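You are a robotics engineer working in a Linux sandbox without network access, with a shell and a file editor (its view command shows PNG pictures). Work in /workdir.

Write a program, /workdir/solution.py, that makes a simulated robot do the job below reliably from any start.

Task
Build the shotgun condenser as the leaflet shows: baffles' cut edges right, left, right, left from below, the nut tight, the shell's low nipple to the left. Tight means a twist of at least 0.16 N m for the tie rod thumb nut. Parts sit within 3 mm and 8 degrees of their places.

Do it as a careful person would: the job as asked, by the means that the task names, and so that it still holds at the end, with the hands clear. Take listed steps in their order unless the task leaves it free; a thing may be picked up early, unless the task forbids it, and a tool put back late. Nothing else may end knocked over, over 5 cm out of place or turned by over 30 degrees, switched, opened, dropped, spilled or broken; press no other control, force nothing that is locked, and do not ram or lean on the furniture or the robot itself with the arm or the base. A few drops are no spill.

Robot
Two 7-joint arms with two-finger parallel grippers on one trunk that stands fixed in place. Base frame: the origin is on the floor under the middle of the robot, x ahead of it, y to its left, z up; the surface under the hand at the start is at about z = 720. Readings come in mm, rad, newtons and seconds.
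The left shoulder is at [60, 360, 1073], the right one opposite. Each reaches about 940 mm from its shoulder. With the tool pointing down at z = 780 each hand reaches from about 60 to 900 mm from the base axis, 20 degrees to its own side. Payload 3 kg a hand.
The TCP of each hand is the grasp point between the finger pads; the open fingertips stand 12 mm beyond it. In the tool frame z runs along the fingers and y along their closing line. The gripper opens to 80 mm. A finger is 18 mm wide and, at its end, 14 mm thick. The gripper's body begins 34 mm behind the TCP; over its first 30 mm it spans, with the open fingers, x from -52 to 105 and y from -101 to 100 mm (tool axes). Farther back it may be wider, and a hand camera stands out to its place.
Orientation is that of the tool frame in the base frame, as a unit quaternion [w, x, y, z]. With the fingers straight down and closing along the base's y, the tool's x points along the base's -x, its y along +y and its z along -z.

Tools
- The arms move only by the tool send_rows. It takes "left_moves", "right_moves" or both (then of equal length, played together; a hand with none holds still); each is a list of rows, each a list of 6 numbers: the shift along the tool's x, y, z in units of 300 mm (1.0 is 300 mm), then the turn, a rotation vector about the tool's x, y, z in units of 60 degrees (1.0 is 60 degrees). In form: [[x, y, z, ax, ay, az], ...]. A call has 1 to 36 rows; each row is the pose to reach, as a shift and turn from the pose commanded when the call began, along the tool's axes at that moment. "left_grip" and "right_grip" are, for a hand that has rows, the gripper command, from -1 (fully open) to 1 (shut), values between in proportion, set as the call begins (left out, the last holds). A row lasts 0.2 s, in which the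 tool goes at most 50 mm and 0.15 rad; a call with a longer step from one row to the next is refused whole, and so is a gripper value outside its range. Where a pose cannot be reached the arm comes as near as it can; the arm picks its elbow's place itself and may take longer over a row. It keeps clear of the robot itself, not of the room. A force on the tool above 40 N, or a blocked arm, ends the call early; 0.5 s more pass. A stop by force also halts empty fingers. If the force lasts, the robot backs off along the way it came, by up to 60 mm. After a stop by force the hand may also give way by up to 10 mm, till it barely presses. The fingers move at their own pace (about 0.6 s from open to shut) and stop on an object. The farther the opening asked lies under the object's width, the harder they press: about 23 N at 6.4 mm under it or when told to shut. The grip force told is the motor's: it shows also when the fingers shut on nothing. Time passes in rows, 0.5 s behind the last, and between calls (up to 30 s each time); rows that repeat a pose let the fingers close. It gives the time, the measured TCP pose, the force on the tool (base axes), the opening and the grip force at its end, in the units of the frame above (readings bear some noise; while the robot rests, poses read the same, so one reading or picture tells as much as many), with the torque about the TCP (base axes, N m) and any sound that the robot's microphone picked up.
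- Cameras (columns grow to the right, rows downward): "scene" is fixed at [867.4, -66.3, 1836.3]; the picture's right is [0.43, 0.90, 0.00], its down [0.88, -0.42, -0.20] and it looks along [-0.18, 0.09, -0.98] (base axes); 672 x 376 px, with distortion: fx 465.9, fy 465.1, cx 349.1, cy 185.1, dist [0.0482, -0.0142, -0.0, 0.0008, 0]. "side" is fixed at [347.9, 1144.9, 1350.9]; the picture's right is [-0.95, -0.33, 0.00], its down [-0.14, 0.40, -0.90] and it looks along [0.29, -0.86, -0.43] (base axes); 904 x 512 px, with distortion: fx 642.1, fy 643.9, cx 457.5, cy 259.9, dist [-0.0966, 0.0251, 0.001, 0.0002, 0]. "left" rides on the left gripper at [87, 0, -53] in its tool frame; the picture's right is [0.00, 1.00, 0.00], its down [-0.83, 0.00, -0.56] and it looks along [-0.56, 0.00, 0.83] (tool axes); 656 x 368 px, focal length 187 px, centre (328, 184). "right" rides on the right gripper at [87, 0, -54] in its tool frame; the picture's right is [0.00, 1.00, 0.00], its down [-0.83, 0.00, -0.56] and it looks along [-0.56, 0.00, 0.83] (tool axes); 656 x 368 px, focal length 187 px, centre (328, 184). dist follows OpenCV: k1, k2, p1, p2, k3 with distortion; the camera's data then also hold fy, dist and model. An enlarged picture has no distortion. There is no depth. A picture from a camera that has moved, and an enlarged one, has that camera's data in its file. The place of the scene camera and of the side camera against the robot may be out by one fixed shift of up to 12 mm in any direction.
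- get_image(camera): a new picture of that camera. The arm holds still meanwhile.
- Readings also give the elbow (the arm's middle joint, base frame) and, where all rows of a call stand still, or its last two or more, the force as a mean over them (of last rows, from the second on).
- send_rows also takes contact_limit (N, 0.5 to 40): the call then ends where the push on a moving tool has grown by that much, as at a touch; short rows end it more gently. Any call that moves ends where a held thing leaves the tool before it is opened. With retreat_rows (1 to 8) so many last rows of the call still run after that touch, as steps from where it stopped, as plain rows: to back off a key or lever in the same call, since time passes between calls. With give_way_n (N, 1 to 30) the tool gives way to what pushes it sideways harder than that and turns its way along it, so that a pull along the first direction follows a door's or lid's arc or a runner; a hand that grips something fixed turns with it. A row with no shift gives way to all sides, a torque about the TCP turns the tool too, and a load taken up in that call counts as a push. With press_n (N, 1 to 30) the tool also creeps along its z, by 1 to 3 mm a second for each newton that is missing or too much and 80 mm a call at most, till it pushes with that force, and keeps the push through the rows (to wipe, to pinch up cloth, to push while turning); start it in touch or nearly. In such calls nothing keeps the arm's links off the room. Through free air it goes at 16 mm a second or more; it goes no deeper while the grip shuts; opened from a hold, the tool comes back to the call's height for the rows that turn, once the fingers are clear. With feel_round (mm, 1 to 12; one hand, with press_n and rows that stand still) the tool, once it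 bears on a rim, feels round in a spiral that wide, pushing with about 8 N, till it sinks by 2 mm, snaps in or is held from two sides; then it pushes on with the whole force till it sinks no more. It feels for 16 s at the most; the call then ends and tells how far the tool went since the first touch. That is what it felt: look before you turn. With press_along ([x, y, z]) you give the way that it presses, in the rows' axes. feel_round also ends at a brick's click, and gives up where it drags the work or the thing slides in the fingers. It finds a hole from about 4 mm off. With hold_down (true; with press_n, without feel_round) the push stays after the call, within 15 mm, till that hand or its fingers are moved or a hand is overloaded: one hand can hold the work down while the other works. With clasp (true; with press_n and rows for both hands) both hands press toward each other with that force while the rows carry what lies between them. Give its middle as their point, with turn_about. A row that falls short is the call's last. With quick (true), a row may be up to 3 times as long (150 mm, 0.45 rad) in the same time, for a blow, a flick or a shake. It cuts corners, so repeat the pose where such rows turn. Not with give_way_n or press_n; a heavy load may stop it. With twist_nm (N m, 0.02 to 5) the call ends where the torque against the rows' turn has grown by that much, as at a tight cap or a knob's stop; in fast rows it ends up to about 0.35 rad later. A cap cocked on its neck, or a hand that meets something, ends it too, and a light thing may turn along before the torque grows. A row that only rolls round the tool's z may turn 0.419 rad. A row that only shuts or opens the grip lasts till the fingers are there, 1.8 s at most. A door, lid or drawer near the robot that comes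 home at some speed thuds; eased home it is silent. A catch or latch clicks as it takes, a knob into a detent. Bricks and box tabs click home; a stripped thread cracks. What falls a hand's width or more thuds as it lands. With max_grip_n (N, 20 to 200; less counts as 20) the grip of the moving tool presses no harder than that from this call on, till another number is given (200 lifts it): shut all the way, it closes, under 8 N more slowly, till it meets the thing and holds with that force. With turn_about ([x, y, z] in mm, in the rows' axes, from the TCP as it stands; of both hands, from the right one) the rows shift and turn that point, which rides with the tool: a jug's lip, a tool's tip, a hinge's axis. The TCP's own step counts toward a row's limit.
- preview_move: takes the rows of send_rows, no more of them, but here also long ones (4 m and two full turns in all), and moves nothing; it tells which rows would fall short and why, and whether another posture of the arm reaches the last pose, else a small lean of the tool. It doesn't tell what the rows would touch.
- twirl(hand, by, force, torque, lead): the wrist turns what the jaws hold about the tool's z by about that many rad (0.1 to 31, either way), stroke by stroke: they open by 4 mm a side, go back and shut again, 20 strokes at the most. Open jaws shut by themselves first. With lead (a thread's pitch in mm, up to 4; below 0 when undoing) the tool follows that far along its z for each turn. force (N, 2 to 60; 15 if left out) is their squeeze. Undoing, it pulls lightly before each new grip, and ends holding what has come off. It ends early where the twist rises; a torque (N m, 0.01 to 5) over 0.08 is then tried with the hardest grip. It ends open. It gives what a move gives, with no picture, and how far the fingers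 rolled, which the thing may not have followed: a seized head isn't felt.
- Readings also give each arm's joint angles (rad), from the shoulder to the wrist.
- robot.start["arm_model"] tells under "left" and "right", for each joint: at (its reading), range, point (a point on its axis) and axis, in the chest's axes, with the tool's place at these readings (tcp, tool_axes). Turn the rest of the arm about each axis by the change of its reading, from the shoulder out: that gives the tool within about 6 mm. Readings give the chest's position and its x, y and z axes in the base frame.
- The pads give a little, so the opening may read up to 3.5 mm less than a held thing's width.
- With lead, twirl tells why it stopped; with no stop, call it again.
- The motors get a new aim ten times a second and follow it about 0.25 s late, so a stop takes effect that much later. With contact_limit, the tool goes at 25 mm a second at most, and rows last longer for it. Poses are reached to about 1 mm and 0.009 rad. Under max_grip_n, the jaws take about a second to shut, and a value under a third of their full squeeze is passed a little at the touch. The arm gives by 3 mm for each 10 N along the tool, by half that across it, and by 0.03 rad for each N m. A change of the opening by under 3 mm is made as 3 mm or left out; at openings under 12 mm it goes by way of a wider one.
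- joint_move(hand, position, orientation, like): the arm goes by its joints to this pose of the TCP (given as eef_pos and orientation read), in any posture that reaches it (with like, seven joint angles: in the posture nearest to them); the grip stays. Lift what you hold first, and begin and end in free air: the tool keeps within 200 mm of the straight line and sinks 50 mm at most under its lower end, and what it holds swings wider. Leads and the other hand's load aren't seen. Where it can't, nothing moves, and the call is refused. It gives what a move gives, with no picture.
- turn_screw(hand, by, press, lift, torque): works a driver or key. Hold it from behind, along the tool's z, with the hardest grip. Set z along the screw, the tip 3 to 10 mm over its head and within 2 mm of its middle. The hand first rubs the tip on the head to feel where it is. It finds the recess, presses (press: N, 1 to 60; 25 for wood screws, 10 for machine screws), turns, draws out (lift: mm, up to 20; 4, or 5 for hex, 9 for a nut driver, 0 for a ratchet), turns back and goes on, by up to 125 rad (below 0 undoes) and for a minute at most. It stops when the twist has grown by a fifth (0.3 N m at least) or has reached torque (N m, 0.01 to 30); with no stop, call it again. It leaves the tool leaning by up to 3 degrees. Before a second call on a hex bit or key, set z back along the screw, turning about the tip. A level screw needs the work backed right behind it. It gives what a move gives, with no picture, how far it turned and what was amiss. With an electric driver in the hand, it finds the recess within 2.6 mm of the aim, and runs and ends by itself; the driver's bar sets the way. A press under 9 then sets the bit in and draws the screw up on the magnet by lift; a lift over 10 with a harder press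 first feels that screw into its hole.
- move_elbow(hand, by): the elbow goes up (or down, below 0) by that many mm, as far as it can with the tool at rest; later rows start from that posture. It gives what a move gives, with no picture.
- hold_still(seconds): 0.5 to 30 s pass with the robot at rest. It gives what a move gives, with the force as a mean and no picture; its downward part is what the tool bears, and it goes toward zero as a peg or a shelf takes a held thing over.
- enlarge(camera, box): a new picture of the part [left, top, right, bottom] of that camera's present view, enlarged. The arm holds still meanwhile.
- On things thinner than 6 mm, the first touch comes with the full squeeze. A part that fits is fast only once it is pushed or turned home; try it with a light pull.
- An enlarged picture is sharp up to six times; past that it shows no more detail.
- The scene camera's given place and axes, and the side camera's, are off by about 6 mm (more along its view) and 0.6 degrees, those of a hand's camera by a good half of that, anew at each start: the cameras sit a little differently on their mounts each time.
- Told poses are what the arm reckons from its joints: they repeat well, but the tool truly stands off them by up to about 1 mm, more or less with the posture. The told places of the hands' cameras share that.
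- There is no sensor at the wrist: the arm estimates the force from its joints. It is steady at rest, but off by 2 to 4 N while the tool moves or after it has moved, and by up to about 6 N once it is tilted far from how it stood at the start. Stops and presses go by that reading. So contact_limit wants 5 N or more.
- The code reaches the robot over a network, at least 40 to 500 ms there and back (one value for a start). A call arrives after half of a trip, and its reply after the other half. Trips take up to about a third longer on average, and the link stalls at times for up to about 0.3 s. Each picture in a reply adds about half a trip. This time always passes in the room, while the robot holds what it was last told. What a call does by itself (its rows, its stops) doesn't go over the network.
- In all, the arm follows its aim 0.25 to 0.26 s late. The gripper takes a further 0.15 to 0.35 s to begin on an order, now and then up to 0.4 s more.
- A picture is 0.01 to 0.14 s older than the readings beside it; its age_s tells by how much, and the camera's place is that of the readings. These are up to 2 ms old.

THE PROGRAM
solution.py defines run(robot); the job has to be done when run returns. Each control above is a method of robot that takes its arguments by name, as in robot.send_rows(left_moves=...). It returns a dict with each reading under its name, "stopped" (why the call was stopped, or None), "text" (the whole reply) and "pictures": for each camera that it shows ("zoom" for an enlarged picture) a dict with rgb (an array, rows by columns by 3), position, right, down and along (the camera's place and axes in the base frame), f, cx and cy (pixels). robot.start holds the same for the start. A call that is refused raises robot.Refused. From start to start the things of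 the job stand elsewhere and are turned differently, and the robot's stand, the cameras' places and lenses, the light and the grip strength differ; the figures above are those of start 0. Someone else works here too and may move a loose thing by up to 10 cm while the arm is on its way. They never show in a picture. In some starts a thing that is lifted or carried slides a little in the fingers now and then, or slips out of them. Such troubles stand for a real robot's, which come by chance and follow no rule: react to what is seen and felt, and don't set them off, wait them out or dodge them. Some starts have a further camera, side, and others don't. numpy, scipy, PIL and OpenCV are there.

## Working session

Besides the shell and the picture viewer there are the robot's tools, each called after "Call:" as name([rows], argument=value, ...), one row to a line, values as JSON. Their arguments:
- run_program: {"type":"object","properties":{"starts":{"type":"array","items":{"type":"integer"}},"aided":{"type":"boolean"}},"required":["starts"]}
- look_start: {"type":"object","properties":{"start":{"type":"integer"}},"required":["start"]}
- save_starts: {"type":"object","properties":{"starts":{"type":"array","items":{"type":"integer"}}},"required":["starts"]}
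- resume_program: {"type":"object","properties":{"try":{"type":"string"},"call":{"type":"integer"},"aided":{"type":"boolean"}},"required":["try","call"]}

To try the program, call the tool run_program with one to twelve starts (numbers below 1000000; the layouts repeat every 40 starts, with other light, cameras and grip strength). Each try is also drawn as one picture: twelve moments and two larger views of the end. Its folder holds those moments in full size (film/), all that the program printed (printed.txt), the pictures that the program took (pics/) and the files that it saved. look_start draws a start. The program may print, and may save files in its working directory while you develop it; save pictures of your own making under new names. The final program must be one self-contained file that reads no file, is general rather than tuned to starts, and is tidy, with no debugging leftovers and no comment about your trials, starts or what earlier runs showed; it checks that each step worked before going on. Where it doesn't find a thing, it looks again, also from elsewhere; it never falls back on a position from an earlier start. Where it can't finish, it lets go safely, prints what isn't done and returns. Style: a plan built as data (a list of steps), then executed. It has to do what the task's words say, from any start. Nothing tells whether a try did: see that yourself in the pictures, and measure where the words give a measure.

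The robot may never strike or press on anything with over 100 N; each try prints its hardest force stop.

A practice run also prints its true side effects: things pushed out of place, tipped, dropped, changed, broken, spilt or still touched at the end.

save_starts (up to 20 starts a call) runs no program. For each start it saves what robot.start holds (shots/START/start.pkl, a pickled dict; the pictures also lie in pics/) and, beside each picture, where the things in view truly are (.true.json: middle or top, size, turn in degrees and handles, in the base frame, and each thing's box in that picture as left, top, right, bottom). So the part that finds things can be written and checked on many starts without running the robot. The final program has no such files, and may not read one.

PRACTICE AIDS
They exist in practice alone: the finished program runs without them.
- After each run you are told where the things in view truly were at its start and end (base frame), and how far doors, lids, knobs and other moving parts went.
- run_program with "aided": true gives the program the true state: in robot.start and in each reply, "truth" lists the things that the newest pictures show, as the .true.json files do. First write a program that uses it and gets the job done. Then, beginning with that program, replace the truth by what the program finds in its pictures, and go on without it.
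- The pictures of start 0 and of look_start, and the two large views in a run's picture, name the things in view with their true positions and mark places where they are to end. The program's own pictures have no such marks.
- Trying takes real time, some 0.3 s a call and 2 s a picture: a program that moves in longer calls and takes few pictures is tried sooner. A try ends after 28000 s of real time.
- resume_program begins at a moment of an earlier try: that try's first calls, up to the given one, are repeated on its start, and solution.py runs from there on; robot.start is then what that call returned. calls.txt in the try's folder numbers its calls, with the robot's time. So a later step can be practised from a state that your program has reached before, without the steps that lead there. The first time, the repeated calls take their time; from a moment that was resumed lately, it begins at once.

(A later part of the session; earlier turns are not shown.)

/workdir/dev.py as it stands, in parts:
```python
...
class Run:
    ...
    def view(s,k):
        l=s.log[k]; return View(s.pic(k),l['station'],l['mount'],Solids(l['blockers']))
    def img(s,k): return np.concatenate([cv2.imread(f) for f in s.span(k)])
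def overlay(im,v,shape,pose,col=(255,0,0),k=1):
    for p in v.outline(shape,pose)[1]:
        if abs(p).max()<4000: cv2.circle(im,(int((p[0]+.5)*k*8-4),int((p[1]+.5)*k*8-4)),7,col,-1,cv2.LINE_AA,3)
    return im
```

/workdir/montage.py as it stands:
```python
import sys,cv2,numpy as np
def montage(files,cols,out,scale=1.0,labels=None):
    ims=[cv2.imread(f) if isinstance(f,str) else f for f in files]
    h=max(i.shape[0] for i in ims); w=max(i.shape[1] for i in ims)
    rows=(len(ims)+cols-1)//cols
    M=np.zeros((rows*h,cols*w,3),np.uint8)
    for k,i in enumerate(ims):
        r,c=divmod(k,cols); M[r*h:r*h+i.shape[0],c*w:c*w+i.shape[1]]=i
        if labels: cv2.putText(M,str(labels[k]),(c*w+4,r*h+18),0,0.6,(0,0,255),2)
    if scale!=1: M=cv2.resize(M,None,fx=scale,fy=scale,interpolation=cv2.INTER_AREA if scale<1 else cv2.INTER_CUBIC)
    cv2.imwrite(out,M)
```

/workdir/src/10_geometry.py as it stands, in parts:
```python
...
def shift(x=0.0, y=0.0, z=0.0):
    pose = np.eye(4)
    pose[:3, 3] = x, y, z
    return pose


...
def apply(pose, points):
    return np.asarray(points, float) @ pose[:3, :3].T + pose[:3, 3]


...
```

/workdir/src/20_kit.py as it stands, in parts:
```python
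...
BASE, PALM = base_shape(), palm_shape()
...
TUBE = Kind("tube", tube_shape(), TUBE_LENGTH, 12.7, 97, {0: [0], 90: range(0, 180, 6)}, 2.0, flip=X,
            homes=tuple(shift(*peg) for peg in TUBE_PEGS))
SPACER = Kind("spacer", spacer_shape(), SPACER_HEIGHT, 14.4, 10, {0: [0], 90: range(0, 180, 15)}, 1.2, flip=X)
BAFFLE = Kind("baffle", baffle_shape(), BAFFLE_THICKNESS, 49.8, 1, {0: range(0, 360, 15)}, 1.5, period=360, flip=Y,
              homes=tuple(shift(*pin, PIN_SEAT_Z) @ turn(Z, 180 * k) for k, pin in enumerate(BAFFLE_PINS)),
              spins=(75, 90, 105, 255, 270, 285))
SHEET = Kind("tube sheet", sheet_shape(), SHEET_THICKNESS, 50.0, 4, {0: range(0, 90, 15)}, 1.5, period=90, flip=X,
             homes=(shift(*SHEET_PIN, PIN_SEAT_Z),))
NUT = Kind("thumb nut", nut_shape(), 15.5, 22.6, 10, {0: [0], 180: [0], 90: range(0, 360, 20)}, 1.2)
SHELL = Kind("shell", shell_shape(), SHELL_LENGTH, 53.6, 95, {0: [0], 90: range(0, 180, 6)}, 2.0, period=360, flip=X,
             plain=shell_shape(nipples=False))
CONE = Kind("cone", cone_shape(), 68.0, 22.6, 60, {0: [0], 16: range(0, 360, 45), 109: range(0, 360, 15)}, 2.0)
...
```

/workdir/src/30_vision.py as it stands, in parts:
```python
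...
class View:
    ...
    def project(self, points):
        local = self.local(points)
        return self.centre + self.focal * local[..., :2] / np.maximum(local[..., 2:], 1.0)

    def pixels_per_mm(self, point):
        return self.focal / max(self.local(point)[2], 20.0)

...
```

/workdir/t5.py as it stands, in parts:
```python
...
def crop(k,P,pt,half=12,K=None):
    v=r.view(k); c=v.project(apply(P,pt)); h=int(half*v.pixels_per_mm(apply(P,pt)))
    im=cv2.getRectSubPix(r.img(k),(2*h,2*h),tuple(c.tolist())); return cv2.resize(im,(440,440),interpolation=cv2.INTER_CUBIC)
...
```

View /workdir/runs/011_start3/film.png

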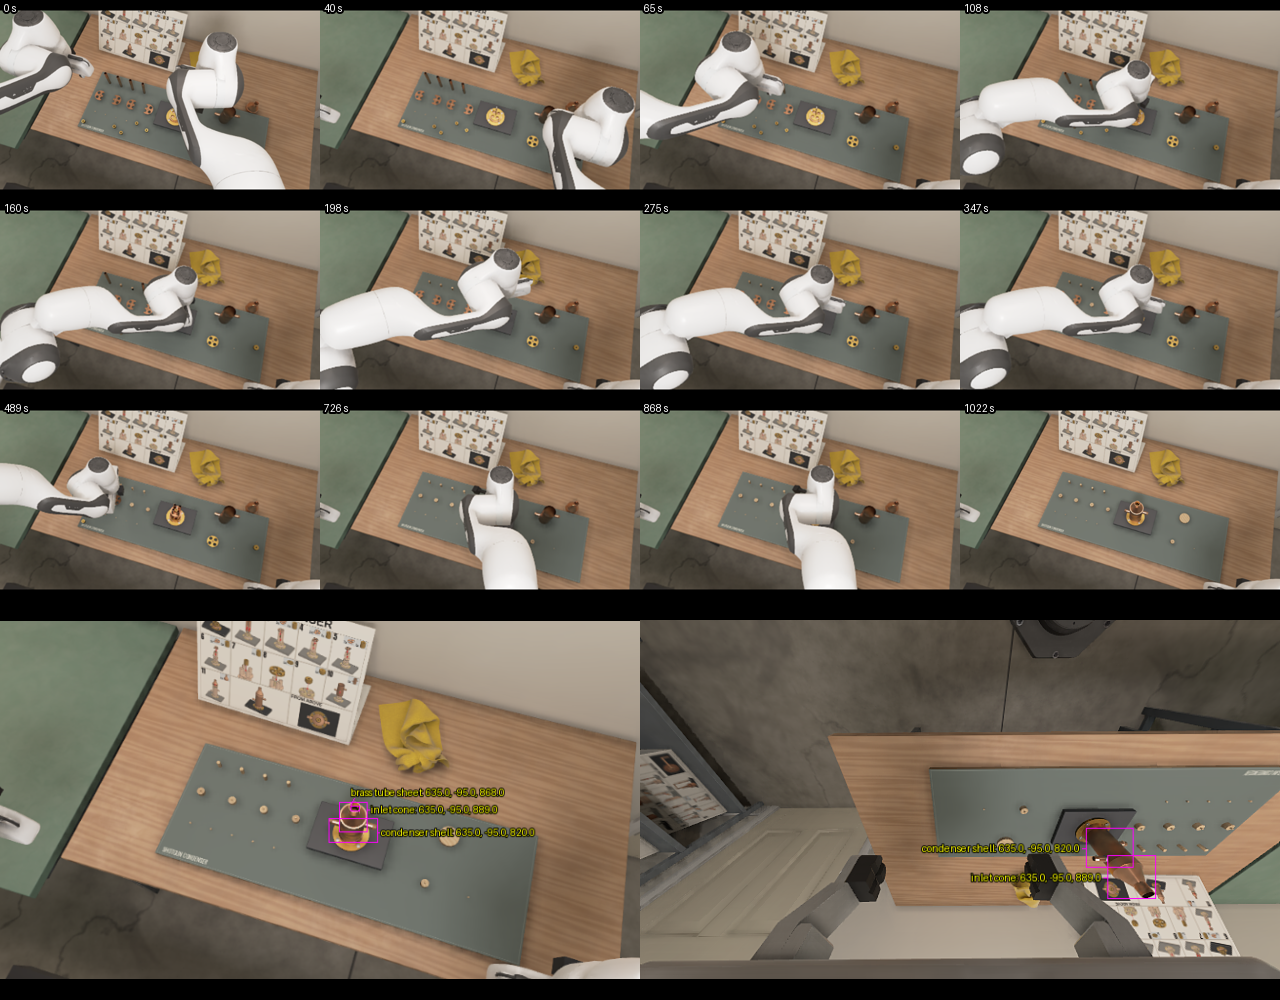

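```bash
cd /workdir; git add src *.py; git commit -qm wip; sed -n '/STEP tube sheet/,$p' runs/011_start3/notes.txt | cut -c1-420
```

```text
 541.2 c379 p114 STEP tube sheet
 541.2 c379 p114 choose 1.32 right [-59.0 -189.5 11.7 -0.0 0.0 -0.0] pick [14.99 -0.00 -0.00] hold [0.0 0.0 8.0 23.5 -178.5 -0.0] drop [15.00 -0.00 0.00] 130.5 True 62.0
 550.4 c382 p115 confirm tube sheet 0.91 [-59.0 -189.5 11.7 -0.0 0.0 -0.0] -> [-59.8 -190.1 11.6 -0.0 -0.0 -0.0]
 556.0 c384 p115 gap 49.3 26.9
 559.7 c388 p116 TILES 367.9 (np.float64(0.22360679774999337), np.float64(0.013417094361307311))
 559.7 c388 p116 fits 0.79[-0.4 0.0 -0.1 -0.2 -0.4 0.0] 0.79[-0.4 0.0 -0.1 -0.2 -0.4 0.0] 0.79[-0.4 0.0 -0.1 -0.2 -0.4 -0.0]
 559.7 c388 p116 base 0.71 [0.19 -0.26 -0.27] [0.01 -0.08 -0.02]
 559.7 c388 p116 miss [0.61 0.66 10.43] [0.20 -0.07 0.01]
 563.4 c392 p117 TILES 367.9 (np.float64(0.09999999999992777), np.float64(0.0016053877993571217))
 563.4 c392 p117 fits 0.78[-0.0 -0.0 0.0 -0.0 -0.0 -0.0] 0.78[-0.0 -0.0 0.0 -0.0 -0.0 -0.0] 0.78[-0.0 -0.0 0.0 -0.0 -0.0 -0.0]
 563.4 c392 p117 base 0.69 [0.09 0.31 -0.49] [0.02 -0.06 -0.18]
 563.4 c392 p117 miss [0.15 -0.56 -0.18] [0.22 -0.11 0.16]
 569.5 c393 p117 lowered 1.88 [1.5, -0.7, 2.5]
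 569.5 c396 p118 TILES 367.9 (np.float64(0.10000000000001784), np.float64(0.002864731335016468))
 569.5 c396 p118 fits 0.79[-0.0 0.0 -0.0 -0.0 -0.0 -0.0] 0.79[-0.0 0.0 -0.0 -0.0 -0.0 -0.0] 0.79[-0.0 0.0 -0.0 -0.0 -0.0 -0.0]
 569.5 c396 p118 base 0.68 [0.15 0.25 -0.55] [0.06 -0.10 -0.03]
 569.5 c396 p118 before release [0.02 0.28 -0.59] [0.18 -0.09 0.05]
 574.8 c401 p119 TILES 367.6 (np.float64(5.684341886080802e-14), np.float64(0.005477401048693083))
 574.8 c401 p119 base 0.7 [0.44 0.02 -0.36] [0.04 -0.08 -0.06]
 574.8 c401 p119 seat [(0.84, -1), (0.71, -2), (0.68, 0), (0.41, -3)] 0.9 [0.1 0.4 -1.0 0.0 -0.2 0.1]
 574.8 c401 p119 STEP thumb nut
 574.8 c401 p119 choose 5.65 right [-28.1 -378.9 0.3 -1.9 -1.5 1.6] pick [-13.41 1.95 -1.46] hold [0.0 0.0 17.0 23.5 178.5 0.0] drop [30.00 -0.00 0.00] 144.5 True 34.6
 581.6 c403 p120 confirm thumb nut 0.7 [-28.1 -378.9 0.3 -1.9 -1.5 1.6] -> [-29.0 -379.5 -0.0 -1.9 -1.5 -2.8]
 581.6 c403 p120 choose 5.82 right [-29.0 -379.5 -0.0 -1.9 -1.5 -2.8] pick [-17.80 1.95 -1.46] hold [0.0 0.0 17.0 23.5 178.5 0.0] drop [30.00 -0.00 0.00] 144.5 True 34.6
 587.1 c405 p120 gap 22.3 27.6
 591.8 c409 p121 TILES 368.1 (np.float64(0.3741657386773122), np.float64(0.03719528505096496))
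 591.8 c409 p121 fits 0.65[-1.6 0.1 1.2 -0.3 0.5 -0.0] 0.70[-2.0 0.0 1.5 -0.6 0.8 -0.0] 0.69[-2.0 0.0 1.5 -0.6 0.8 0.0]
 591.8 c409 p121 base 0.7 [0.11 0.42 -0.60] [0.03 -0.07 -0.07]
 591.8 c409 p121 miss [3.03 1.06 4.67] [0.25 1.26 -0.13]
 595.1 c413 p122 TILES 367.8 (np.float64(1.1368683772161603e-13), np.float64(0.007193818827854859))
 595.1 c413 p122 fits 0.70[0.2 0.0 -0.2 -0.0 0.0 -0.0] 0.70[0.2 0.0 -0.2 0.0 0.1 -0.0] 0.69[0.2 0.0 -0.2 -0.1 0.0 -0.2]
 595.1 c413 p122 base 0.69 [0.25 0.65 -0.60] [0.01 -0.06 -0.11]
 595.1 c413 p122 miss [-0.13 -0.27 0.86] [0.08 0.22 -0.06]
 599.6 c414 p122 lowered 0.0 [0.1, -0.9, 1.4]
 599.6 c417 p123 TILES 367.9 (np.float64(0.14142135623728916), np.float64(0.007289794382937994))
 599.6 c417 p123 fits 0.69[-0.1 -0.0 0.0 0.1 -0.5 0.1] 0.69[-0.2 -0.0 0.1 0.0 -0.6 -0.0] 0.70[-0.2 -0.0 0.1 0.0 -0.6 0.0]
 599.6 c417 p123 base 0.67 [0.15 0.24 -0.19] [0.03 -0.09 -0.05]
 599.6 c417 p123 before release [1.19 0.58 -1.14] [-0.09 -0.82 -0.21]
 664.5 c418 p123 twirl [-0.4 0.3 160.8 148.2 101.7 0.7] 35.3 None ['fingers rolled: 18.151', 'strokes: 7'] [0.24, -0.15, 0.07] [-1.2, -0.9, -1.5]
 664.5 c420 p124 TILES 368.6 (np.float64(5.684341886080802e-14), np.float64(0.0036281353954550595))
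 726.1 c421 p124 twirl [-0.4 -0.4 159.1 139.1 113.8 0.0] 35.3 None ['fingers rolled: 15.533', 'strokes: 6'] [0.41, 0.14, 0.15] [-0.7, -2.4, -0.4]
 726.1 c423 p125 TILES 368.6 (np.float64(1.1368683772161603e-13), np.float64(0.0))
 775.3 c424 p125 STOP twirl the twist at the wrist rose to the torque asked for
 775.3 c424 p125 twirl [0.5 0.0 159.3 20.8 178.6 -0.6] 35.6 the twist at the wrist rose to the torque asked for ['fingers rolled: 7.435', 'strokes: 5', 'stopped: the twist at the wrist rose to the torque asked for'] [0.25, -0.12, -0.01] [-2.0, -2.5, -0.9]
 775.3 c426 p126 TILES 368.6 (np.float64(5.859285502108464e-14), np.float64(0.002864804869976518))
 803.2 c427 p126 STOP twirl the twist at the wrist rose to the torque asked for
 803.2 c427 p126 twirl [-0.3 0.0 159.7 -100.1 149.5 -0.6] 34.6 the twist at the wrist rose to the torque asked for ['fingers rolled: 1.641', 'strokes: 4', 'stopped: the twist at the wrist rose to the torque asked for'] [0.29, 0.18, -0.01] [1.1, -2.1, -0.6]
 803.2 c429 p127 TILES 367.3 (np.float64(0.0), np.float64(0.0))
 868.4 c430 p127 twirl [-0.3 -0.2 158.9 -140.2 -112.4 0.5] 34.2 None ['fingers rolled: 15.533', 'strokes: 7'] [0.17, 0.07, 0.07] [0.2, -1.6, -0.9]
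 868.4 c432 p128 TILES 367.6 (np.float64(1.9691137908567693e-13), np.float64(0.0))
 939.5 c433 p128 twirl [-0.2 0.3 159.2 -140.5 -112.0 -0.4] 35.3 None ['fingers rolled: 15.708', 'strokes: 6'] [0.2, -0.09, -0.07] [-2.4, -0.5, -0.9]
 939.5 c435 p129 TILES 367.3 (np.float64(0.09999999999996864), np.float64(0.0))
 943.7 c440 p130 TILES 368.2 (np.float64(0.1414213562372773), np.float64(0.008498719250967936))
 943.7 c440 p130 base 0.75 [0.02 0.02 -0.70] [-0.05 -0.08 0.08]
 943.7 c440 p130 seat [(0.6, -2), (0.53, -1), (0.48, -3), (0.26, -4)] 0.58 [0.3 0.4 -0.5 -0.3 -0.5 -0.0]
 943.7 c440 p130 STEP shell
 943.7 c440 p130 choose 3.88 right [65.8 -219.7 -0.2 0.0 0.0 0.1] pick [15.14 -0.00 0.00] hold [0.0 0.0 99.0 23.5 -178.5 -0.0] drop [15.00 -0.00 0.00] 33.5 True 65.6
 951.3 c442 p131 confirm shell 0.68 [65.8 -219.7 -0.2 0.0 0.0 0.1] -> [65.1 -220.0 -0.4 0.0 0.0 0.1]
 957.5 c444 p131 gap 54.4 26.8
 961.4 c448 p132 fits 0.82[-0.4 0.3 0.4 0.0 -0.1 -0.0] 0.83[-0.4 0.3 0.4 0.0 -0.1 -0.0] 0.82[-0.4 0.3 0.5 0.0 -0.1 -0.2]
 961.4 c448 p132 base 0.87 [0.40 0.20 0.13] [-0.01 -0.02 -0.06]
 961.4 c448 p132 miss [-0.59 0.66 17.58] [0.17 0.25 0.41]
 965.0 c452 p133 TILES 367.9 (np.float64(0.17320508075697805), np.float64(0.013173864945457782))
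 965.0 c452 p133 fits 0.81[0.0 0.0 -0.0 0.1 -0.0 0.0] 0.81[0.0 0.0 -0.1 0.1 -0.0 0.0] 0.81[0.0 0.0 -0.1 0.1 -0.0 -0.0]
 965.0 c452 p133 base 0.87 [0.52 0.08 0.03] [-0.00 -0.02 -0.08]
 965.0 c452 p133 miss [0.30 -0.51 -0.26] [-0.29 -0.27 -0.59]
 980.8 c454 p133 lowered 2.04 [-1.0, -1.0, 1.8]
 980.8 c457 p134 fits 0.83[0.2 -0.2 -0.1 -0.0 0.5 0.0] 0.83[0.2 -0.1 -0.1 -0.0 0.6 -0.0] 0.86[-0.0 -0.1 0.2 0.0 0.8 0.1]
 980.8 c457 p134 base 0.79 [0.37 -0.02 -0.72] [0.05 0.01 -0.14]
 980.8 c457 p134 before release [-0.24 0.22 0.30] [-0.03 0.31 -0.61]
 986.6 c461 p135 TILES 367.9 (np.float64(0.1000000000000378), np.float64(0.008279266642498687))
 986.6 c461 p135 base 0.66 [0.16 0.15 -0.39] [0.03 -0.01 -0.08]
 986.6 c461 p135 seat [(0.69, 0), (0.66, -1), (0.65, 1), (0.64, 2)] 0.6 [-1.1 0.2 -0.3 -0.0 0.8 -0.2]
 986.6 c461 p135 STEP cone
 986.6 c461 p135 choose 1.67 right [160.3 -335.9 -12.1 0.0 -0.0 0.0] pick [0.00 0.00 0.00] hold [0.0 0.0 64.0 0.0 180.0 0.0] drop [30.00 -0.00 0.00] 122.0 True 34.6
 993.2 c463 p136 confirm cone 0.85 [160.3 -335.9 -12.1 0.0 -0.0 0.0] -> [159.2 -335.7 -12.4 0.0 -0.0 -0.0]
 998.2 c465 p136 gap 22.0 26.9
1003.0 c469 p137 TILES 368.0 (np.float64(0.2236067977499863), np.float64(0.021905477270929195))
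1003.0 c469 p137 fits 0.79[0.7 0.0 -0.1 -0.0 -0.2 0.0] 0.79[0.8 0.0 -0.1 -0.0 -0.2 0.0] 0.79[0.8 0.0 -0.1 -0.0 -0.2 -0.0]
1003.0 c469 p137 base 0.68 [0.27 0.35 -0.51] [0.01 0.01 -0.20]
1003.0 c469 p137 miss [-0.31 0.19 8.96] [0.21 -0.24 0.04]
1010.4 c470 p137 lowered 0.0 [-1.2, -2.6, 2.6]
1010.4 c473 p138 TILES 367.9 (np.float64(0.0), np.float64(0.009856508485187924))
1010.4 c473 p138 fits 0.80[0.1 0.0 -0.1 -0.1 -0.1 -0.0] 0.80[0.1 0.0 -0.1 -0.1 -0.1 -0.0] 0.80[0.1 0.0 -0.1 -0.1 -0.1 0.0]
1010.4 c473 p138 base 0.63 [0.30 0.11 -0.32] [-0.02 -0.01 -0.07]
1010.4 c473 p138 before release [0.15 -0.02 -0.98] [-0.05 -0.33 -0.04]
1015.8 c478 p139 TILES 367.7 (np.float64(0.17320508075683191), np.float64(0.011065194485718398))
1015.8 c478 p139 base 0.68 [0.36 0.13 -0.67] [0.00 -0.00 -0.11]
1015.8 c478 p139 seat [(0.77, -2), (0.73, -3), (0.7, -1), (0.55, -4)] 0.81 [0.2 0.0 -1.3 -0.0 -0.1 -0.0]bash: git: command not found
bash: git: command not found
```

```bash
cd /workdir && mkdir -p bak && cp -r src bak/src_011; ls -l --time-style=full-iso runs/011_start3/pics/*zoom.png | awk '{print $7,$9}' | sed -n '1~25p'; ls -l --time-style=full-iso runs/011_start*/notes.txt runs/011_start*/film.png| awk '{print $7,$9}'; head -5 runs/011_start3/calls.txt | cut -c1-200; ls runs/011_start3/pics/*zoom.png | wc -l; grep -v TILES runs/011_start0/notes.txt | sed -n '/STEP tube 1/,$p' | cut -c1-220
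```

```text
00:00:00.000000000 runs/011_start3/pics/003_zoom.png
00:00:00.000000000 runs/011_start3/pics/051_zoom.png
00:00:00.000000000 runs/011_start3/pics/091_zoom.png
00:00:00.000000000 runs/011_start3/pics/136_zoom.png
00:00:00.000000000 runs/011_start3/pics/180_zoom.png
00:00:00.000000000 runs/011_start3/pics/225_zoom.png
00:00:00.000000000 runs/011_start3/pics/270_zoom.png
00:00:00.000000000 runs/011_start3/pics/316_zoom.png
00:00:00.000000000 runs/011_start3/pics/358_zoom.png
00:00:00.000000000 runs/011_start3/pics/399_zoom.png
00:00:00.000000000 runs/011_start3/pics/445_zoom.png
00:00:00.000000000 runs/011_start3/pics/490_zoom.png
00:00:00.000000000 runs/011_start0/film.png
00:37:37.215786344 runs/011_start0/notes.txt
00:00:00.000000000 runs/011_start2/film.png
01:09:11.596406563 runs/011_start2/notes.txt
00:00:00.000000000 runs/011_start3/film.png
01:17:02.777064640 runs/011_start3/notes.txt
1 1.9 s send_rows
2 3.6 s send_rows
3 4.0 s enlarge
4 8.0 s send_rows
5 8.3 s enlarge
299
  50.6 c58 p39 STEP tube 1
  50.6 c58 p39 choose -9.88 left [79.7 240.4 0.0 0.0 0.0 0.0] pick [-15.00 -0.00 -0.00] hold [0.0 0.0 101.0 23.5 178.5 0.0] drop [-120.00 -0.00 0.00] 33.5 True 24.7
  58.0 c60 p40 confirm tube 0.79 [79.7 240.4 0.0 0.0 0.0 0.0] -> [80.2 240.0 0.3 0.0 0.0 -0.0]
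  61.9 c62 p40 gap 12.1 22.9
  63.7 c63 p40 STOP send_rows stopped in row 6 (left hand): the held thing left the tool; the comman
  63.7 c63 p40 MISHAP stopped in row 6 (left hand): the held thing left the tool; the commanded pose is now the measured one
```

```bash
cd /workdir && grep -v -e TILES -e ' base ' runs/011_start3/notes.txt | sed -n '/STEP tube 1/,/STEP baffle 1/p' | cut -c1-190
```

```text
  67.1 c58 p39 STEP tube 1
  67.1 c58 p39 choose 5.03 left [79.3 300.2 -0.1 -0.0 -0.0 -0.0] pick [-15.00 0.00 -0.00] hold [0.0 0.0 101.0 23.5 178.5 0.0] drop [-120.00 -0.00 0.00] 33.5 True 24.7
  79.0 c60 p40 confirm tube 0.82 [79.3 300.2 -0.1 -0.0 -0.0 -0.0] -> [78.9 300.6 -0.3 -0.0 -0.0 -0.0]
  84.0 c62 p40 gap 11.9 27.0
  89.4 c66 p41 fits 0.87[-0.7 -0.1 -0.3 -0.3 0.0 0.0] 0.86[-0.8 -0.1 -0.2 -0.3 0.0 0.0] 0.86[-0.8 -0.1 -0.2 -0.3 0.0 0.6]
  89.4 c66 p41 replan [-105.00 0.01 -0.29] [11.0 11.0 33.5 -0.0 -0.0 -90.0] True
  92.9 c70 p42 fits 0.85[0.0 -0.0 0.0 0.0 0.0 -0.0] 0.85[-0.0 -0.0 0.0 0.0 0.0 -0.0] 0.85[-0.0 0.0 0.0 0.0 0.1 -0.0]
  92.9 c70 p42 miss [-0.93 -0.37 109.45] [-0.07 0.13 -0.26]
  96.9 c74 p43 fits 0.82[0.1 -0.0 -0.1 0.0 0.0 -0.0] 0.82[0.1 -0.0 -0.1 0.0 0.0 -0.0] 0.75[0.3 -0.0 -0.0 0.3 3.1 -0.5]
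  96.9 c74 p43 miss [0.28 0.31 0.45] [-0.01 0.17 0.12]
 102.5 c75 p43 lowered 2.65 [0.3, -0.3, 3.6]
 102.5 c78 p44 fits 0.82[0.0 0.0 -0.1 0.2 0.1 -0.0] 0.82[0.1 0.0 -0.1 0.2 0.2 -0.0] 0.82[0.0 0.0 -0.1 0.2 0.1 -0.0]
 102.5 c78 p44 before release [-0.35 0.06 -0.07] [0.21 0.21 0.20]
 108.3 c83 p45 seat [(0.79, 0), (0.7, 1), (0.64, -1), (0.46, 10)] 0.85 [-0.2 -0.3 -0.2 0.1 0.2 -0.0]
 108.3 c83 p45 STEP tube 2
 108.3 c83 p45 choose 5.17 left [79.5 240.3 -0.1 -0.0 -0.0 -0.0] pick [-15.00 0.00 -0.00] hold [0.0 0.0 101.0 23.5 178.5 0.0] drop [-60.00 -0.00 0.00] 33.5 True 24.7
 117.8 c85 p46 confirm tube 0.82 [79.5 240.3 -0.1 -0.0 -0.0 -0.0] -> [79.0 240.6 -0.3 -0.0 -0.0 0.0]
 122.7 c87 p46 gap 11.9 26.9
 126.6 c91 p47 fits 0.90[0.2 -0.1 0.2 -0.2 -0.6 0.0] 0.90[0.3 -0.1 0.2 -0.2 -0.6 0.0] 0.90[0.3 -0.1 0.2 -0.2 -0.6 0.6]
 126.6 c91 p47 replan [-60.00 -0.56 -0.23] [11.0 -11.0 33.5 0.0 0.0 -45.0] True
 130.8 c95 p48 fits 0.87[0.1 0.0 0.0 0.0 -0.0 0.0] 0.87[0.1 0.0 -0.0 0.0 -0.0 0.0] 0.87[0.0 0.0 0.0 0.0 -0.0 -0.1]
 130.8 c95 p48 miss [-0.13 0.12 110.19] [-0.11 -0.20 -0.29]
 134.7 c99 p49 fits 0.85[0.0 0.0 -0.1 -0.1 -0.1 -0.0] 0.84[0.0 0.0 -0.1 -0.1 -0.1 -0.0] 0.86[1.6 -0.1 -0.8 0.1 2.4 -0.2]
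 134.7 c99 p49 miss [-0.40 0.29 0.10] [0.23 0.10 0.22]
 140.1 c100 p49 lowered 2.32 [-0.5, 0.8, 5.0]
 140.1 c103 p50 fits 0.68[-0.1 -0.0 0.1 0.5 0.2 0.1] 0.72[-0.8 0.0 0.5 0.7 0.0 0.2] 0.76[-10.6 0.3 6.3 -0.4 -4.0 -0.4]
 140.1 c103 p50 before release [9.85 -15.31 -6.25] [-3.48 -2.30 0.15]
 140.1 c103 p50 MISHAP the part has not gone on
 147.3 c109 p51 fits 0.61[0.2 0.1 -0.1 -0.3 -0.0 -0.3] 0.85[10.7 -0.3 -6.3 0.5 4.3 1.3] 0.86[10.6 -0.3 -6.2 0.6 4.3 -1.0]
 147.3 c109 p51 miss [-9.22 14.25 117.80] [3.61 2.52 -1.13]
 151.3 c113 p52 fits 0.86[-0.1 0.0 0.1 -0.4 -0.2 -0.0] 0.86[-0.1 0.0 0.1 -0.4 -0.2 -0.1] 0.83[2.5 -0.1 -1.2 -0.1 2.5 0.3]
 151.3 c113 p52 miss [0.71 -0.38 -0.23] [0.03 -0.38 0.18]
 156.7 c114 p52 lowered 2.66 [-0.6, 0.6, 4.4]
 156.7 c117 p53 fits 0.47[-0.1 0.0 0.0 0.1 0.2 -0.0] 0.48[1.0 -0.0 -0.6 0.1 0.7 0.0] 0.82[-7.5 0.6 4.4 0.2 -2.1 -1.4]
 156.7 c117 p53 before release [6.86 -9.73 -4.69] [-1.89 -1.22 1.11]
 156.7 c117 p53 MISHAP the part has not gone on
 163.3 c123 p54 fits 0.69[2.2 -0.2 -1.1 0.3 3.4 -0.1] 0.85[7.6 -0.6 -4.5 0.2 2.4 0.4] 0.86[7.6 -0.6 -4.5 0.3 2.4 0.1]
 163.3 c123 p54 miss [-6.11 9.78 114.80] [2.10 1.18 -0.28]
 167.3 c127 p55 fits 0.83[0.2 -0.0 -0.1 0.2 0.0 0.0] 0.83[0.2 -0.0 -0.1 0.3 0.0 0.0] 0.83[0.2 -0.0 -0.1 0.3 0.0 -0.4]
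 167.3 c127 p55 miss [0.05 -0.95 0.45] [-0.06 0.23 -0.31]
 172.6 c128 p55 lowered 2.79 [-2.5, 1.0, 6.1]
 172.6 c131 p56 fits 0.81[-0.0 0.0 0.0 -0.0 0.1 0.0] 0.79[-0.7 0.1 0.5 -0.0 -0.1 -0.0] 0.77[-2.0 0.2 1.2 -0.1 -0.6 0.0]
 172.6 c131 p56 before release [-0.18 -0.06 0.09] [0.05 0.10 0.22]
 178.1 c136 p57 seat [(0.8, -1), (0.68, 0), (0.66, -2), (0.4, 8)] 0.85 [0.0 -0.3 -0.1 -0.2 -0.0 0.0]
 178.1 c136 p57 STEP tube 3
 178.1 c136 p57 choose 4.69 left [79.2 360.1 -0.1 -0.0 -0.0 0.0] pick [-15.00 0.00 -0.00] hold [0.0 0.0 101.0 23.5 178.5 0.0] drop [30.00 -0.00 0.00] 33.5 True 24.7
 184.9 c138 p58 confirm tube 0.85 [79.2 360.1 -0.1 -0.0 -0.0 0.0] -> [79.0 360.7 -0.3 -0.0 -0.0 0.0]
 189.6 c140 p58 gap 11.9 26.8
 194.3 c144 p59 fits 0.79[0.3 -0.1 -0.1 -0.4 0.0 0.0] 0.79[0.4 -0.1 -0.2 -0.4 0.0 0.0] 0.79[0.4 -0.1 -0.1 -0.4 0.0 0.8]
 194.3 c144 p59 replan [30.00 0.02 -0.39] [-11.0 -11.0 33.5 0.0 0.0 45.0] True
 198.1 c148 p60 fits 0.85[0.1 -0.0 -0.1 0.0 -0.0 -0.0] 0.86[0.1 -0.0 -0.1 0.0 -0.0 -0.0] 0.85[0.0 -0.0 -0.1 0.0 0.0 -0.0]
 198.1 c148 p60 miss [-0.99 0.11 110.53] [-0.01 0.31 0.31]
 202.4 c152 p61 fits 0.81[0.2 -0.0 -0.1 0.1 -0.1 0.0] 0.81[0.2 -0.0 -0.1 0.1 -0.1 -0.0] 0.76[0.8 -0.0 -0.3 0.4 3.4 -0.9]
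 202.4 c152 p61 miss [1.13 -0.07 0.43] [0.09 -0.28 0.16]
 207.8 c153 p61 lowered 2.92 [-2.3, 0.6, 7.1]
 207.8 c156 p62 fits 0.78[0.1 -0.0 -0.0 -0.0 0.1 -0.0] 0.78[0.1 -0.0 -0.0 -0.0 0.1 -0.0] 0.78[0.1 -0.0 -0.0 -0.0 0.1 0.0]
 207.8 c156 p62 before release [-0.19 -0.42 0.18] [0.07 0.17 -0.29]
 213.8 c161 p63 seat [(0.73, 0), (0.68, -1), (0.52, 1), (0.48, -2)] 0.81 [-0.2 -0.2 0.2 -0.1 -0.2 0.0]
 213.8 c161 p63 STEP tube 4
 213.8 c161 p63 choose 6.72 left [79.6 180.5 -0.1 0.0 -0.0 -0.0] pick [-30.00 0.00 0.00] hold [-2.6 1.5 101.0 46.6 173.9 0.0] drop [-45.00 -0.00 0.00] 33.5 True 24.7
 220.8 c163 p64 confirm tube 0.85 [79.6 180.5 -0.1 0.0 -0.0 -0.0] -> [79.1 180.7 -0.3 -0.0 -0.0 -0.0]
 225.8 c165 p64 gap 12.2 27.3
 229.7 c169 p65 fits 0.86[0.3 -0.1 -0.2 -0.5 0.0 0.0] 0.86[0.3 -0.1 -0.2 -0.5 0.0 0.0] 0.87[0.3 -0.1 -0.2 -0.5 0.0 0.6]
 229.7 c169 p65 miss [0.06 0.37 110.05] [0.08 -0.34 -0.14]
 233.8 c173 p66 fits 0.87[0.1 -0.0 -0.1 0.0 -0.0 0.0] 0.87[0.1 -0.0 -0.1 0.0 -0.0 -0.0] 0.87[0.0 -0.0 -0.1 0.0 -0.0 -0.1]
 233.8 c173 p66 miss [-0.10 -0.15 1.10] [-0.06 0.20 -0.08]
 239.1 c174 p66 lowered 2.61 [-1.1, -0.1, 3.2]
 239.1 c177 p67 fits 0.77[0.0 0.0 -0.1 0.3 0.3 -0.0] 0.77[0.0 0.0 -0.1 0.3 0.3 -0.0] 0.78[-0.0 0.0 -0.1 0.3 0.3 -0.1]
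 239.1 c177 p67 before release [0.16 -0.27 0.10] [0.06 0.05 -0.05]
 244.8 c182 p68 seat [(0.78, 0), (0.67, -1), (0.52, 1), (0.43, -2)] 0.81 [-0.0 -0.2 -0.2 -0.0 -0.1 -0.0]
 244.8 c182 p68 STEP spacer 1
 244.8 c182 p68 choose 6.11 left [-79.9 162.3 0.0 -0.0 -0.0 -0.0] pick [-30.00 0.00 -0.00] hold [0.0 0.0 17.0 46.6 173.9 0.0] drop [-0.00 -0.00 0.00] 140.5 True 26.4
 255.1 c184 p69 confirm spacer 0.84 [-79.9 162.3 0.0 -0.0 -0.0 -0.0] -> [-80.6 162.2 -0.3 -0.0 -0.0 0.0]
 259.7 c186 p69 gap 14.0 26.9
 263.6 c190 p70 fits 0.84[0.6 -0.2 0.2 0.1 -0.2 0.0] 0.84[0.6 -0.2 0.2 0.1 -0.2 0.0] 0.83[0.6 -0.2 0.2 0.1 -0.2 0.2]
 263.6 c190 p70 miss [-1.77 -0.32 6.49] [0.06 -0.33 0.15]
 267.0 c194 p71 fits 0.82[0.0 0.0 -0.0 0.0 -0.0 0.0] 0.82[0.0 0.0 -0.0 0.0 -0.0 0.0] 0.82[0.0 0.0 -0.0 0.0 -0.0 -0.1]
 267.0 c194 p71 miss [0.79 -0.45 0.59] [0.01 0.13 0.03]
 271.8 c195 p71 lowered 0.0 [-0.1, -0.7, -0.6]
 271.8 c198 p72 fits 0.79[0.1 -0.0 -0.1 0.0 0.0 0.0] 0.79[0.2 -0.0 -0.1 0.1 0.0 0.0] 0.79[0.1 -0.0 -0.1 0.1 0.0 -0.0]
 271.8 c198 p72 before release [-0.22 0.01 0.36] [-0.03 0.13 0.10]
 276.9 c203 p73 seat [(0.67, -1), (0.65, -2), (0.44, 0), (0.32, -3)] 0.81 [0.0 -0.0 0.1 -0.1 -0.1 0.0]
 276.9 c203 p73 STEP baffle 1, cut edge right
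```

```bash
cd /workdir && grep -v -e TILES -e ' base ' runs/011_start3/notes.txt | sed -n '/STEP baffle 1/,/STEP tube sheet/p' | grep -e seat -e before -e MISHAP -e STEP -e replan -e STOP | cut -c1-150; echo; grep -B3 -A1 MISHAP runs/011_start3/notes.txt | grep fits | tail -2 | cut -c1-190; echo;  grep -v -e TILES -e ' base ' runs/011_start2/notes.txt | sed -n '/STEP shell/,$p' | head -24 | cut -c1-190; grep twirl runs/011_start2/notes.txt | cut -c1-250
```

```text
 276.9 c203 p73 STEP baffle 1, cut edge right
 302.6 c219 p77 before release [-0.26 -0.27 0.13] [-0.05 -0.33 -0.15]
 308.1 c224 p78 seat [(0.48, -1), (0.46, 0), (0.39, -2), (0.39, 1)] 0.64 [-0.1 0.4 0.1 0.0 -0.0 0.8]
 308.1 c224 p78 STEP spacer 2
 332.7 c233 p80 STOP send_rows stopped in row 9 (left hand): the force on the tool changed by as much
 332.7 c236 p81 before release [-0.14 -0.51 9.80] [0.33 -0.25 0.27]
 332.7 c236 p81 MISHAP the part has not gone on
 343.5 c246 p83 before release [-0.33 0.39 0.26] [0.14 0.13 0.26]
 348.7 c251 p84 seat [(0.58, -1), (0.5, 0), (0.39, -2), (0.34, 1)] 0.75 [0.1 -0.2 -0.4 0.1 -0.0 0.0]
 348.7 c251 p84 STEP baffle 2, cut edge left
 376.1 c267 p88 before release [-0.30 -0.03 -0.88] [0.02 0.28 -0.10]
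 381.3 c272 p89 seat [(0.45, 0), (0.4, -1), (0.38, -2), (0.38, 1)] 0.68 [0.0 -0.2 0.0 0.1 0.1 1.0]
 381.3 c272 p89 STEP spacer 3
 404.6 c284 p92 before release [0.15 0.27 -0.58] [0.18 -0.07 0.31]
 409.9 c289 p93 seat [(0.66, -2), (0.51, -1), (0.49, -3), (0.18, 0)] 0.75 [0.2 0.3 -0.4 -0.5 -0.1 -0.0]
 409.9 c289 p93 STEP baffle 3, cut edge right
 436.9 c305 p97 before release [-0.43 -0.52 0.33] [-0.03 -0.16 0.12]
 442.0 c310 p98 seat [(0.49, -2), (0.47, -1), (0.43, 0), (0.39, -3)] 0.71 [0.1 -0.1 -0.4 0.1 0.0 -0.0]
 442.0 c310 p98 STEP spacer 4
 463.5 c319 p100 STOP send_rows stopped in row 8 (left hand): the force on the tool changed by as much
 463.5 c322 p101 before release [0.61 -0.23 9.31] [-0.19 1.85 -0.12]
 463.5 c322 p101 MISHAP the part has not gone on
 477.6 c336 p104 before release [-0.05 0.04 0.27] [-0.05 0.14 -0.21]
 482.7 c341 p105 seat [(0.59, -1), (0.58, -2), (0.24, -3), (0.15, 0)] 0.78 [-0.0 0.1 -0.3 -0.1 -0.1 0.0]
 482.7 c341 p105 STEP baffle 4, cut edge left
 508.5 c357 p109 before release [-0.32 -0.00 -0.45] [0.04 0.20 -0.18]
 513.6 c362 p110 seat [(0.54, -2), (0.52, -1), (0.49, -3), (0.35, 0)] 0.74 [-0.2 0.1 -0.3 -0.1 -0.1 -0.6]
 513.6 c362 p110 STEP spacer 5
 536.2 c374 p113 before release [-0.21 -0.22 0.16] [-0.08 -0.25 -0.07]
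 541.2 c379 p114 seat [(0.69, -1), (0.58, 0), (0.49, -2), (0.28, 1)] 0.66 [-0.1 -0.2 -0.3 0.2 -0.5 0.0]
 541.2 c379 p114 STEP tube sheet

 332.7 c236 p81 fits 0.76[0.1 0.0 -0.1 -0.0 0.0 -0.0] 0.76[0.1 0.0 -0.1 -0.0 0.1 -0.0] 0.76[0.1 0.0 -0.1 -0.0 0.1 -0.0]
 463.5 c322 p101 fits 0.77[0.1 0.0 -0.0 0.1 2.1 0.1] 0.76[0.3 -0.0 -0.1 0.1 3.6 0.0] 0.77[0.3 0.0 -0.1 0.1 3.6 -0.1]

 784.0 c415 p124 STEP shell
 784.0 c415 p124 choose 3.89 right [64.9 -219.8 -0.2 -0.0 0.0 0.1] pick [15.06 -0.00 -0.00] hold [0.0 0.0 99.0 23.5 -178.5 -0.0] drop [15.00 -0.00 0.00] 33.5 True 65.6
 789.9 c417 p125 confirm shell 0.76 [64.9 -219.8 -0.2 -0.0 0.0 0.1] -> [64.7 -220.0 -0.4 -0.0 0.0 0.1]
 796.2 c419 p125 gap 54.2 41.2
 800.0 c423 p126 fits 0.81[-0.1 0.0 0.1 0.3 -0.1 -0.0] 0.81[-0.1 0.0 0.1 0.3 -0.1 -0.0] 0.82[-0.1 0.0 0.1 0.3 -0.1 -0.0]
 800.0 c423 p126 miss [-0.38 -0.04 18.31] [-0.14 -0.05 0.18]
 803.9 c427 p127 fits 0.85[-0.0 0.0 0.0 -0.0 -0.0 -0.0] 0.84[-0.0 0.0 0.0 -0.0 -0.0 -0.0] 0.86[-0.5 0.3 0.2 0.2 0.2 -0.5]
 803.9 c427 p127 replan [11.00 -0.08 0.26] [0.0 0.0 33.5 0.0 0.0 0.0] True
 807.5 c431 p128 fits 0.83[-0.0 0.0 0.0 -0.0 0.0 -0.0] 0.83[-0.0 0.0 0.0 -0.0 0.0 -0.0] 0.83[-0.0 0.0 0.0 -0.0 0.0 -0.0]
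 807.5 c431 p128 replan [15.10 -0.08 0.25] [0.0 0.0 33.5 0.0 0.0 0.0] True
 811.1 c435 p129 fits 0.84[0.0 -0.0 -0.0 0.0 0.0 0.0] 0.84[0.0 -0.0 -0.0 0.0 0.0 0.0] 0.85[-0.5 0.3 0.1 0.2 0.2 -0.3]
 811.1 c435 p129 miss [-1.02 1.20 18.13] [0.53 0.01 -0.11]
 815.2 c439 p130 fits 0.84[0.1 -0.0 0.0 0.0 0.0 0.0] 0.84[0.1 -0.0 0.0 0.0 0.0 0.0] 0.83[-0.5 0.3 0.2 0.2 0.2 -0.4]
 815.2 c439 p130 miss [-0.24 -0.76 -0.14] [-0.22 0.10 3.81]
 819.0 c443 p131 fits 0.82[-0.1 0.0 0.0 -0.0 -0.0 -0.0] 0.82[-0.1 0.0 0.0 -0.0 -0.0 -0.0] 0.86[-0.5 0.3 0.1 0.1 0.2 -0.4]
 819.0 c443 p131 miss [0.15 0.34 0.58] [0.11 -0.25 -3.44]
 823.0 c447 p132 fits 0.85[0.1 -0.0 0.0 0.0 0.0 0.0] 0.84[0.1 -0.0 -0.0 0.0 0.0 0.0] 0.84[-0.5 0.3 0.2 0.2 0.2 -0.4]
 823.0 c447 p132 replan [10.91 -0.07 0.27] [0.0 0.0 33.5 0.0 0.0 0.0] True
 826.5 c448 p132 MISHAP the part does not keep still over its place
 830.0 c454 p133 fits 0.83[-0.0 -0.0 0.1 -0.0 0.0 0.0] 0.84[-0.1 -0.0 0.1 -0.0 0.0 -0.0] 0.84[-0.6 0.2 0.2 0.1 0.2 -0.2]
 830.0 c454 p133 replan [15.17 -0.07 0.26] [0.0 0.0 33.5 0.0 0.0 0.0] True
 833.7 c458 p134 fits 0.83[0.0 0.0 -0.1 -0.0 0.0 0.0] 0.83[0.1 0.0 -0.1 -0.0 0.0 -0.0] 0.84[-0.5 0.3 0.1 0.2 0.2 -0.5]
 833.7 c458 p134 miss [-0.84 -0.01 18.08] [-0.15 0.12 -0.31]
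 837.7 c462 p135 fits 0.86[0.0 -0.0 -0.0 0.0 -0.0 -0.0] 0.86[-0.0 -0.0 -0.0 0.0 -0.0 0.0] 0.84[-0.5 0.3 0.2 0.2 0.2 -0.4]
 668.7 c402 p120 twirl [0.1 0.3 158.9 -127.7 -126.5 0.7] 34.8 None ['fingers rolled: 17.802', 'strokes: 7'] [0.35, -0.06, -0.18] [0.4, -1.0, 0.3]
 731.8 c405 p121 twirl [-0.8 0.1 155.9 -128.2 -125.6 0.1] 34.8 None ['fingers rolled: 15.708', 'strokes: 6'] [0.3, 0.05, -0.18] [-0.6, -0.8, 0.7]
 779.7 c408 p122 STOP twirl the twist at the wrist rose to the torque asked for
 779.7 c408 p122 twirl [0.3 -0.0 155.9 26.3 -177.6 -0.5] 34.8 the twist at the wrist rose to the torque asked for ['fingers rolled: 7.435', 'strokes: 5', 'stopped: the twist at the wrist rose to the torque asked for'] [0.22, 0.01, 0.01] [0.0, 0.4, 1.
```

```bash
cd /workdir && cat > ov.py <<'E'
from dev import *
KINDS={k.name:k for k in (TUBE,SPACER,BAFFLE,SHEET,NUT,SHELL,CONE)}
def sheet(r,ks,cols=2,k=1.25,crop=None,draw=True):
    ims=[]
    for i in ks:
        v=r.view(i); im=cv2.resize(r.img(i),None,fx=k,fy=k,interpolation=cv2.INTER_CUBIC if k>1 else cv2.INTER_AREA); e=r.log[i]['extra']
        if draw and 'prior' in e: overlay(im,v,KINDS[e['held'][0]].shape,e['prior'],(0,255,0),k)
        if draw and 'held' in e: overlay(im,v,KINDS[e['held'][0]].shape,e['held'][1],(0,0,255),k)
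        if draw and 'assembly' in e:
            v.blockers=None; overlay(im,v,BASE,e['assembly'],(255,0,0),k)
        if crop: im=im[:,int(crop[0]*k):int(crop[1]*k)]
        ims.append(im)
    montage(ims,cols,'v/a.png',labels=[f"{i} {r.log[i]['tag']}" for i in ks])
if __name__=='__main__':
    a=sys.argv; sheet(Run(a[1]),eval(a[2]),int(a[3]) if len(a)>3 else 2,float(a[4]) if len(a)>4 else 1.25,eval(a[5]) if len(a)>5 else None, len(a)<7)
E
python3 ov.py 3 "[49,50,53,56]" 4 1.0 "(160,500)"
```

```text
(no output)
```

View /workdir/v/a.png

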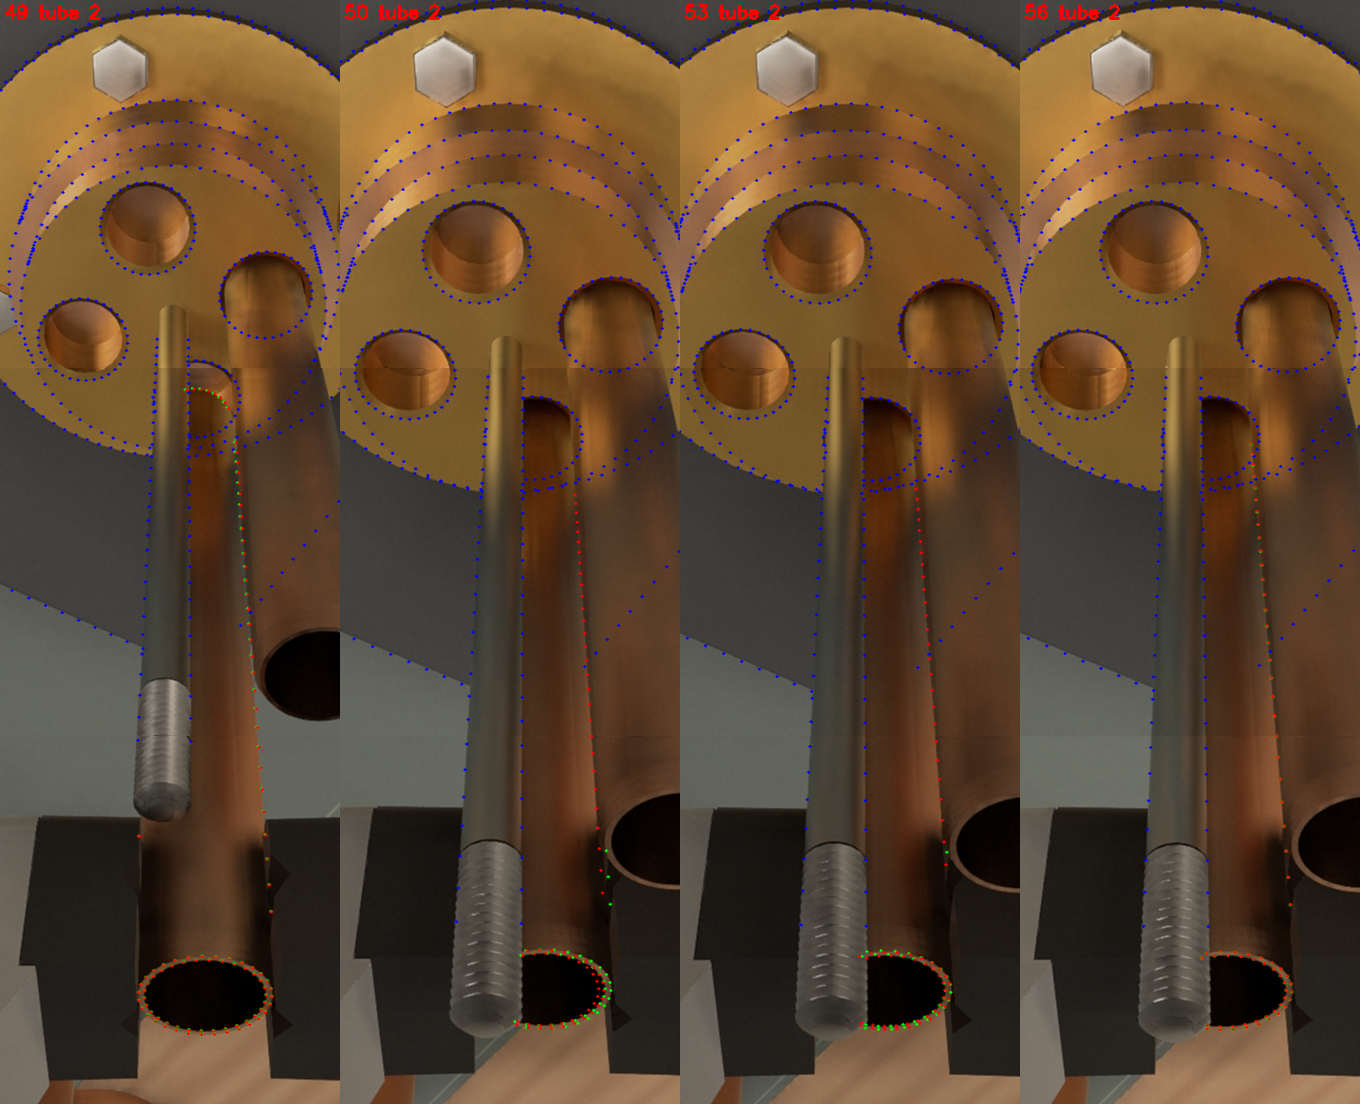

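```bash
cd /workdir && cat > t5.py <<'E'
from ov import *
r=Run('3')
ims=[]
def crop(k,P,pt,half=12,shape=None):
    v=r.view(k); c=v.project(apply(P,pt)); h=int(half*v.pixels_per_mm(apply(P,pt))); im=r.img(k)
    if shape: overlay(im,v,shape,P,(255,0,0),1)
    im=cv2.getRectSubPix(im,(2*h,2*h),tuple(c.tolist())); return cv2.resize(im,(440,440),interpolation=cv2.INTER_CUBIC)
ims.append(crop(120,shift(-29,-379.5,0),(0,0,7),19))
P=r.log[122]['extra']['held'][1]; ims.append(crop(122,P,(0,0,7),19,NUT.shape))
ims.append(crop(124,shift(0,0,141),(0,0,7),19))
ims.append(crop(126,shift(0,0,139),(0,0,7),19))
ims.append(crop(129,shift(0,0,139),(0,0,7),19))
ims.append(crop(130,shift(0,0,139),(0,0,7),19))
montage(ims,3,'v/a.png')
E
python3 t5.py
```

```text
(no output)
```

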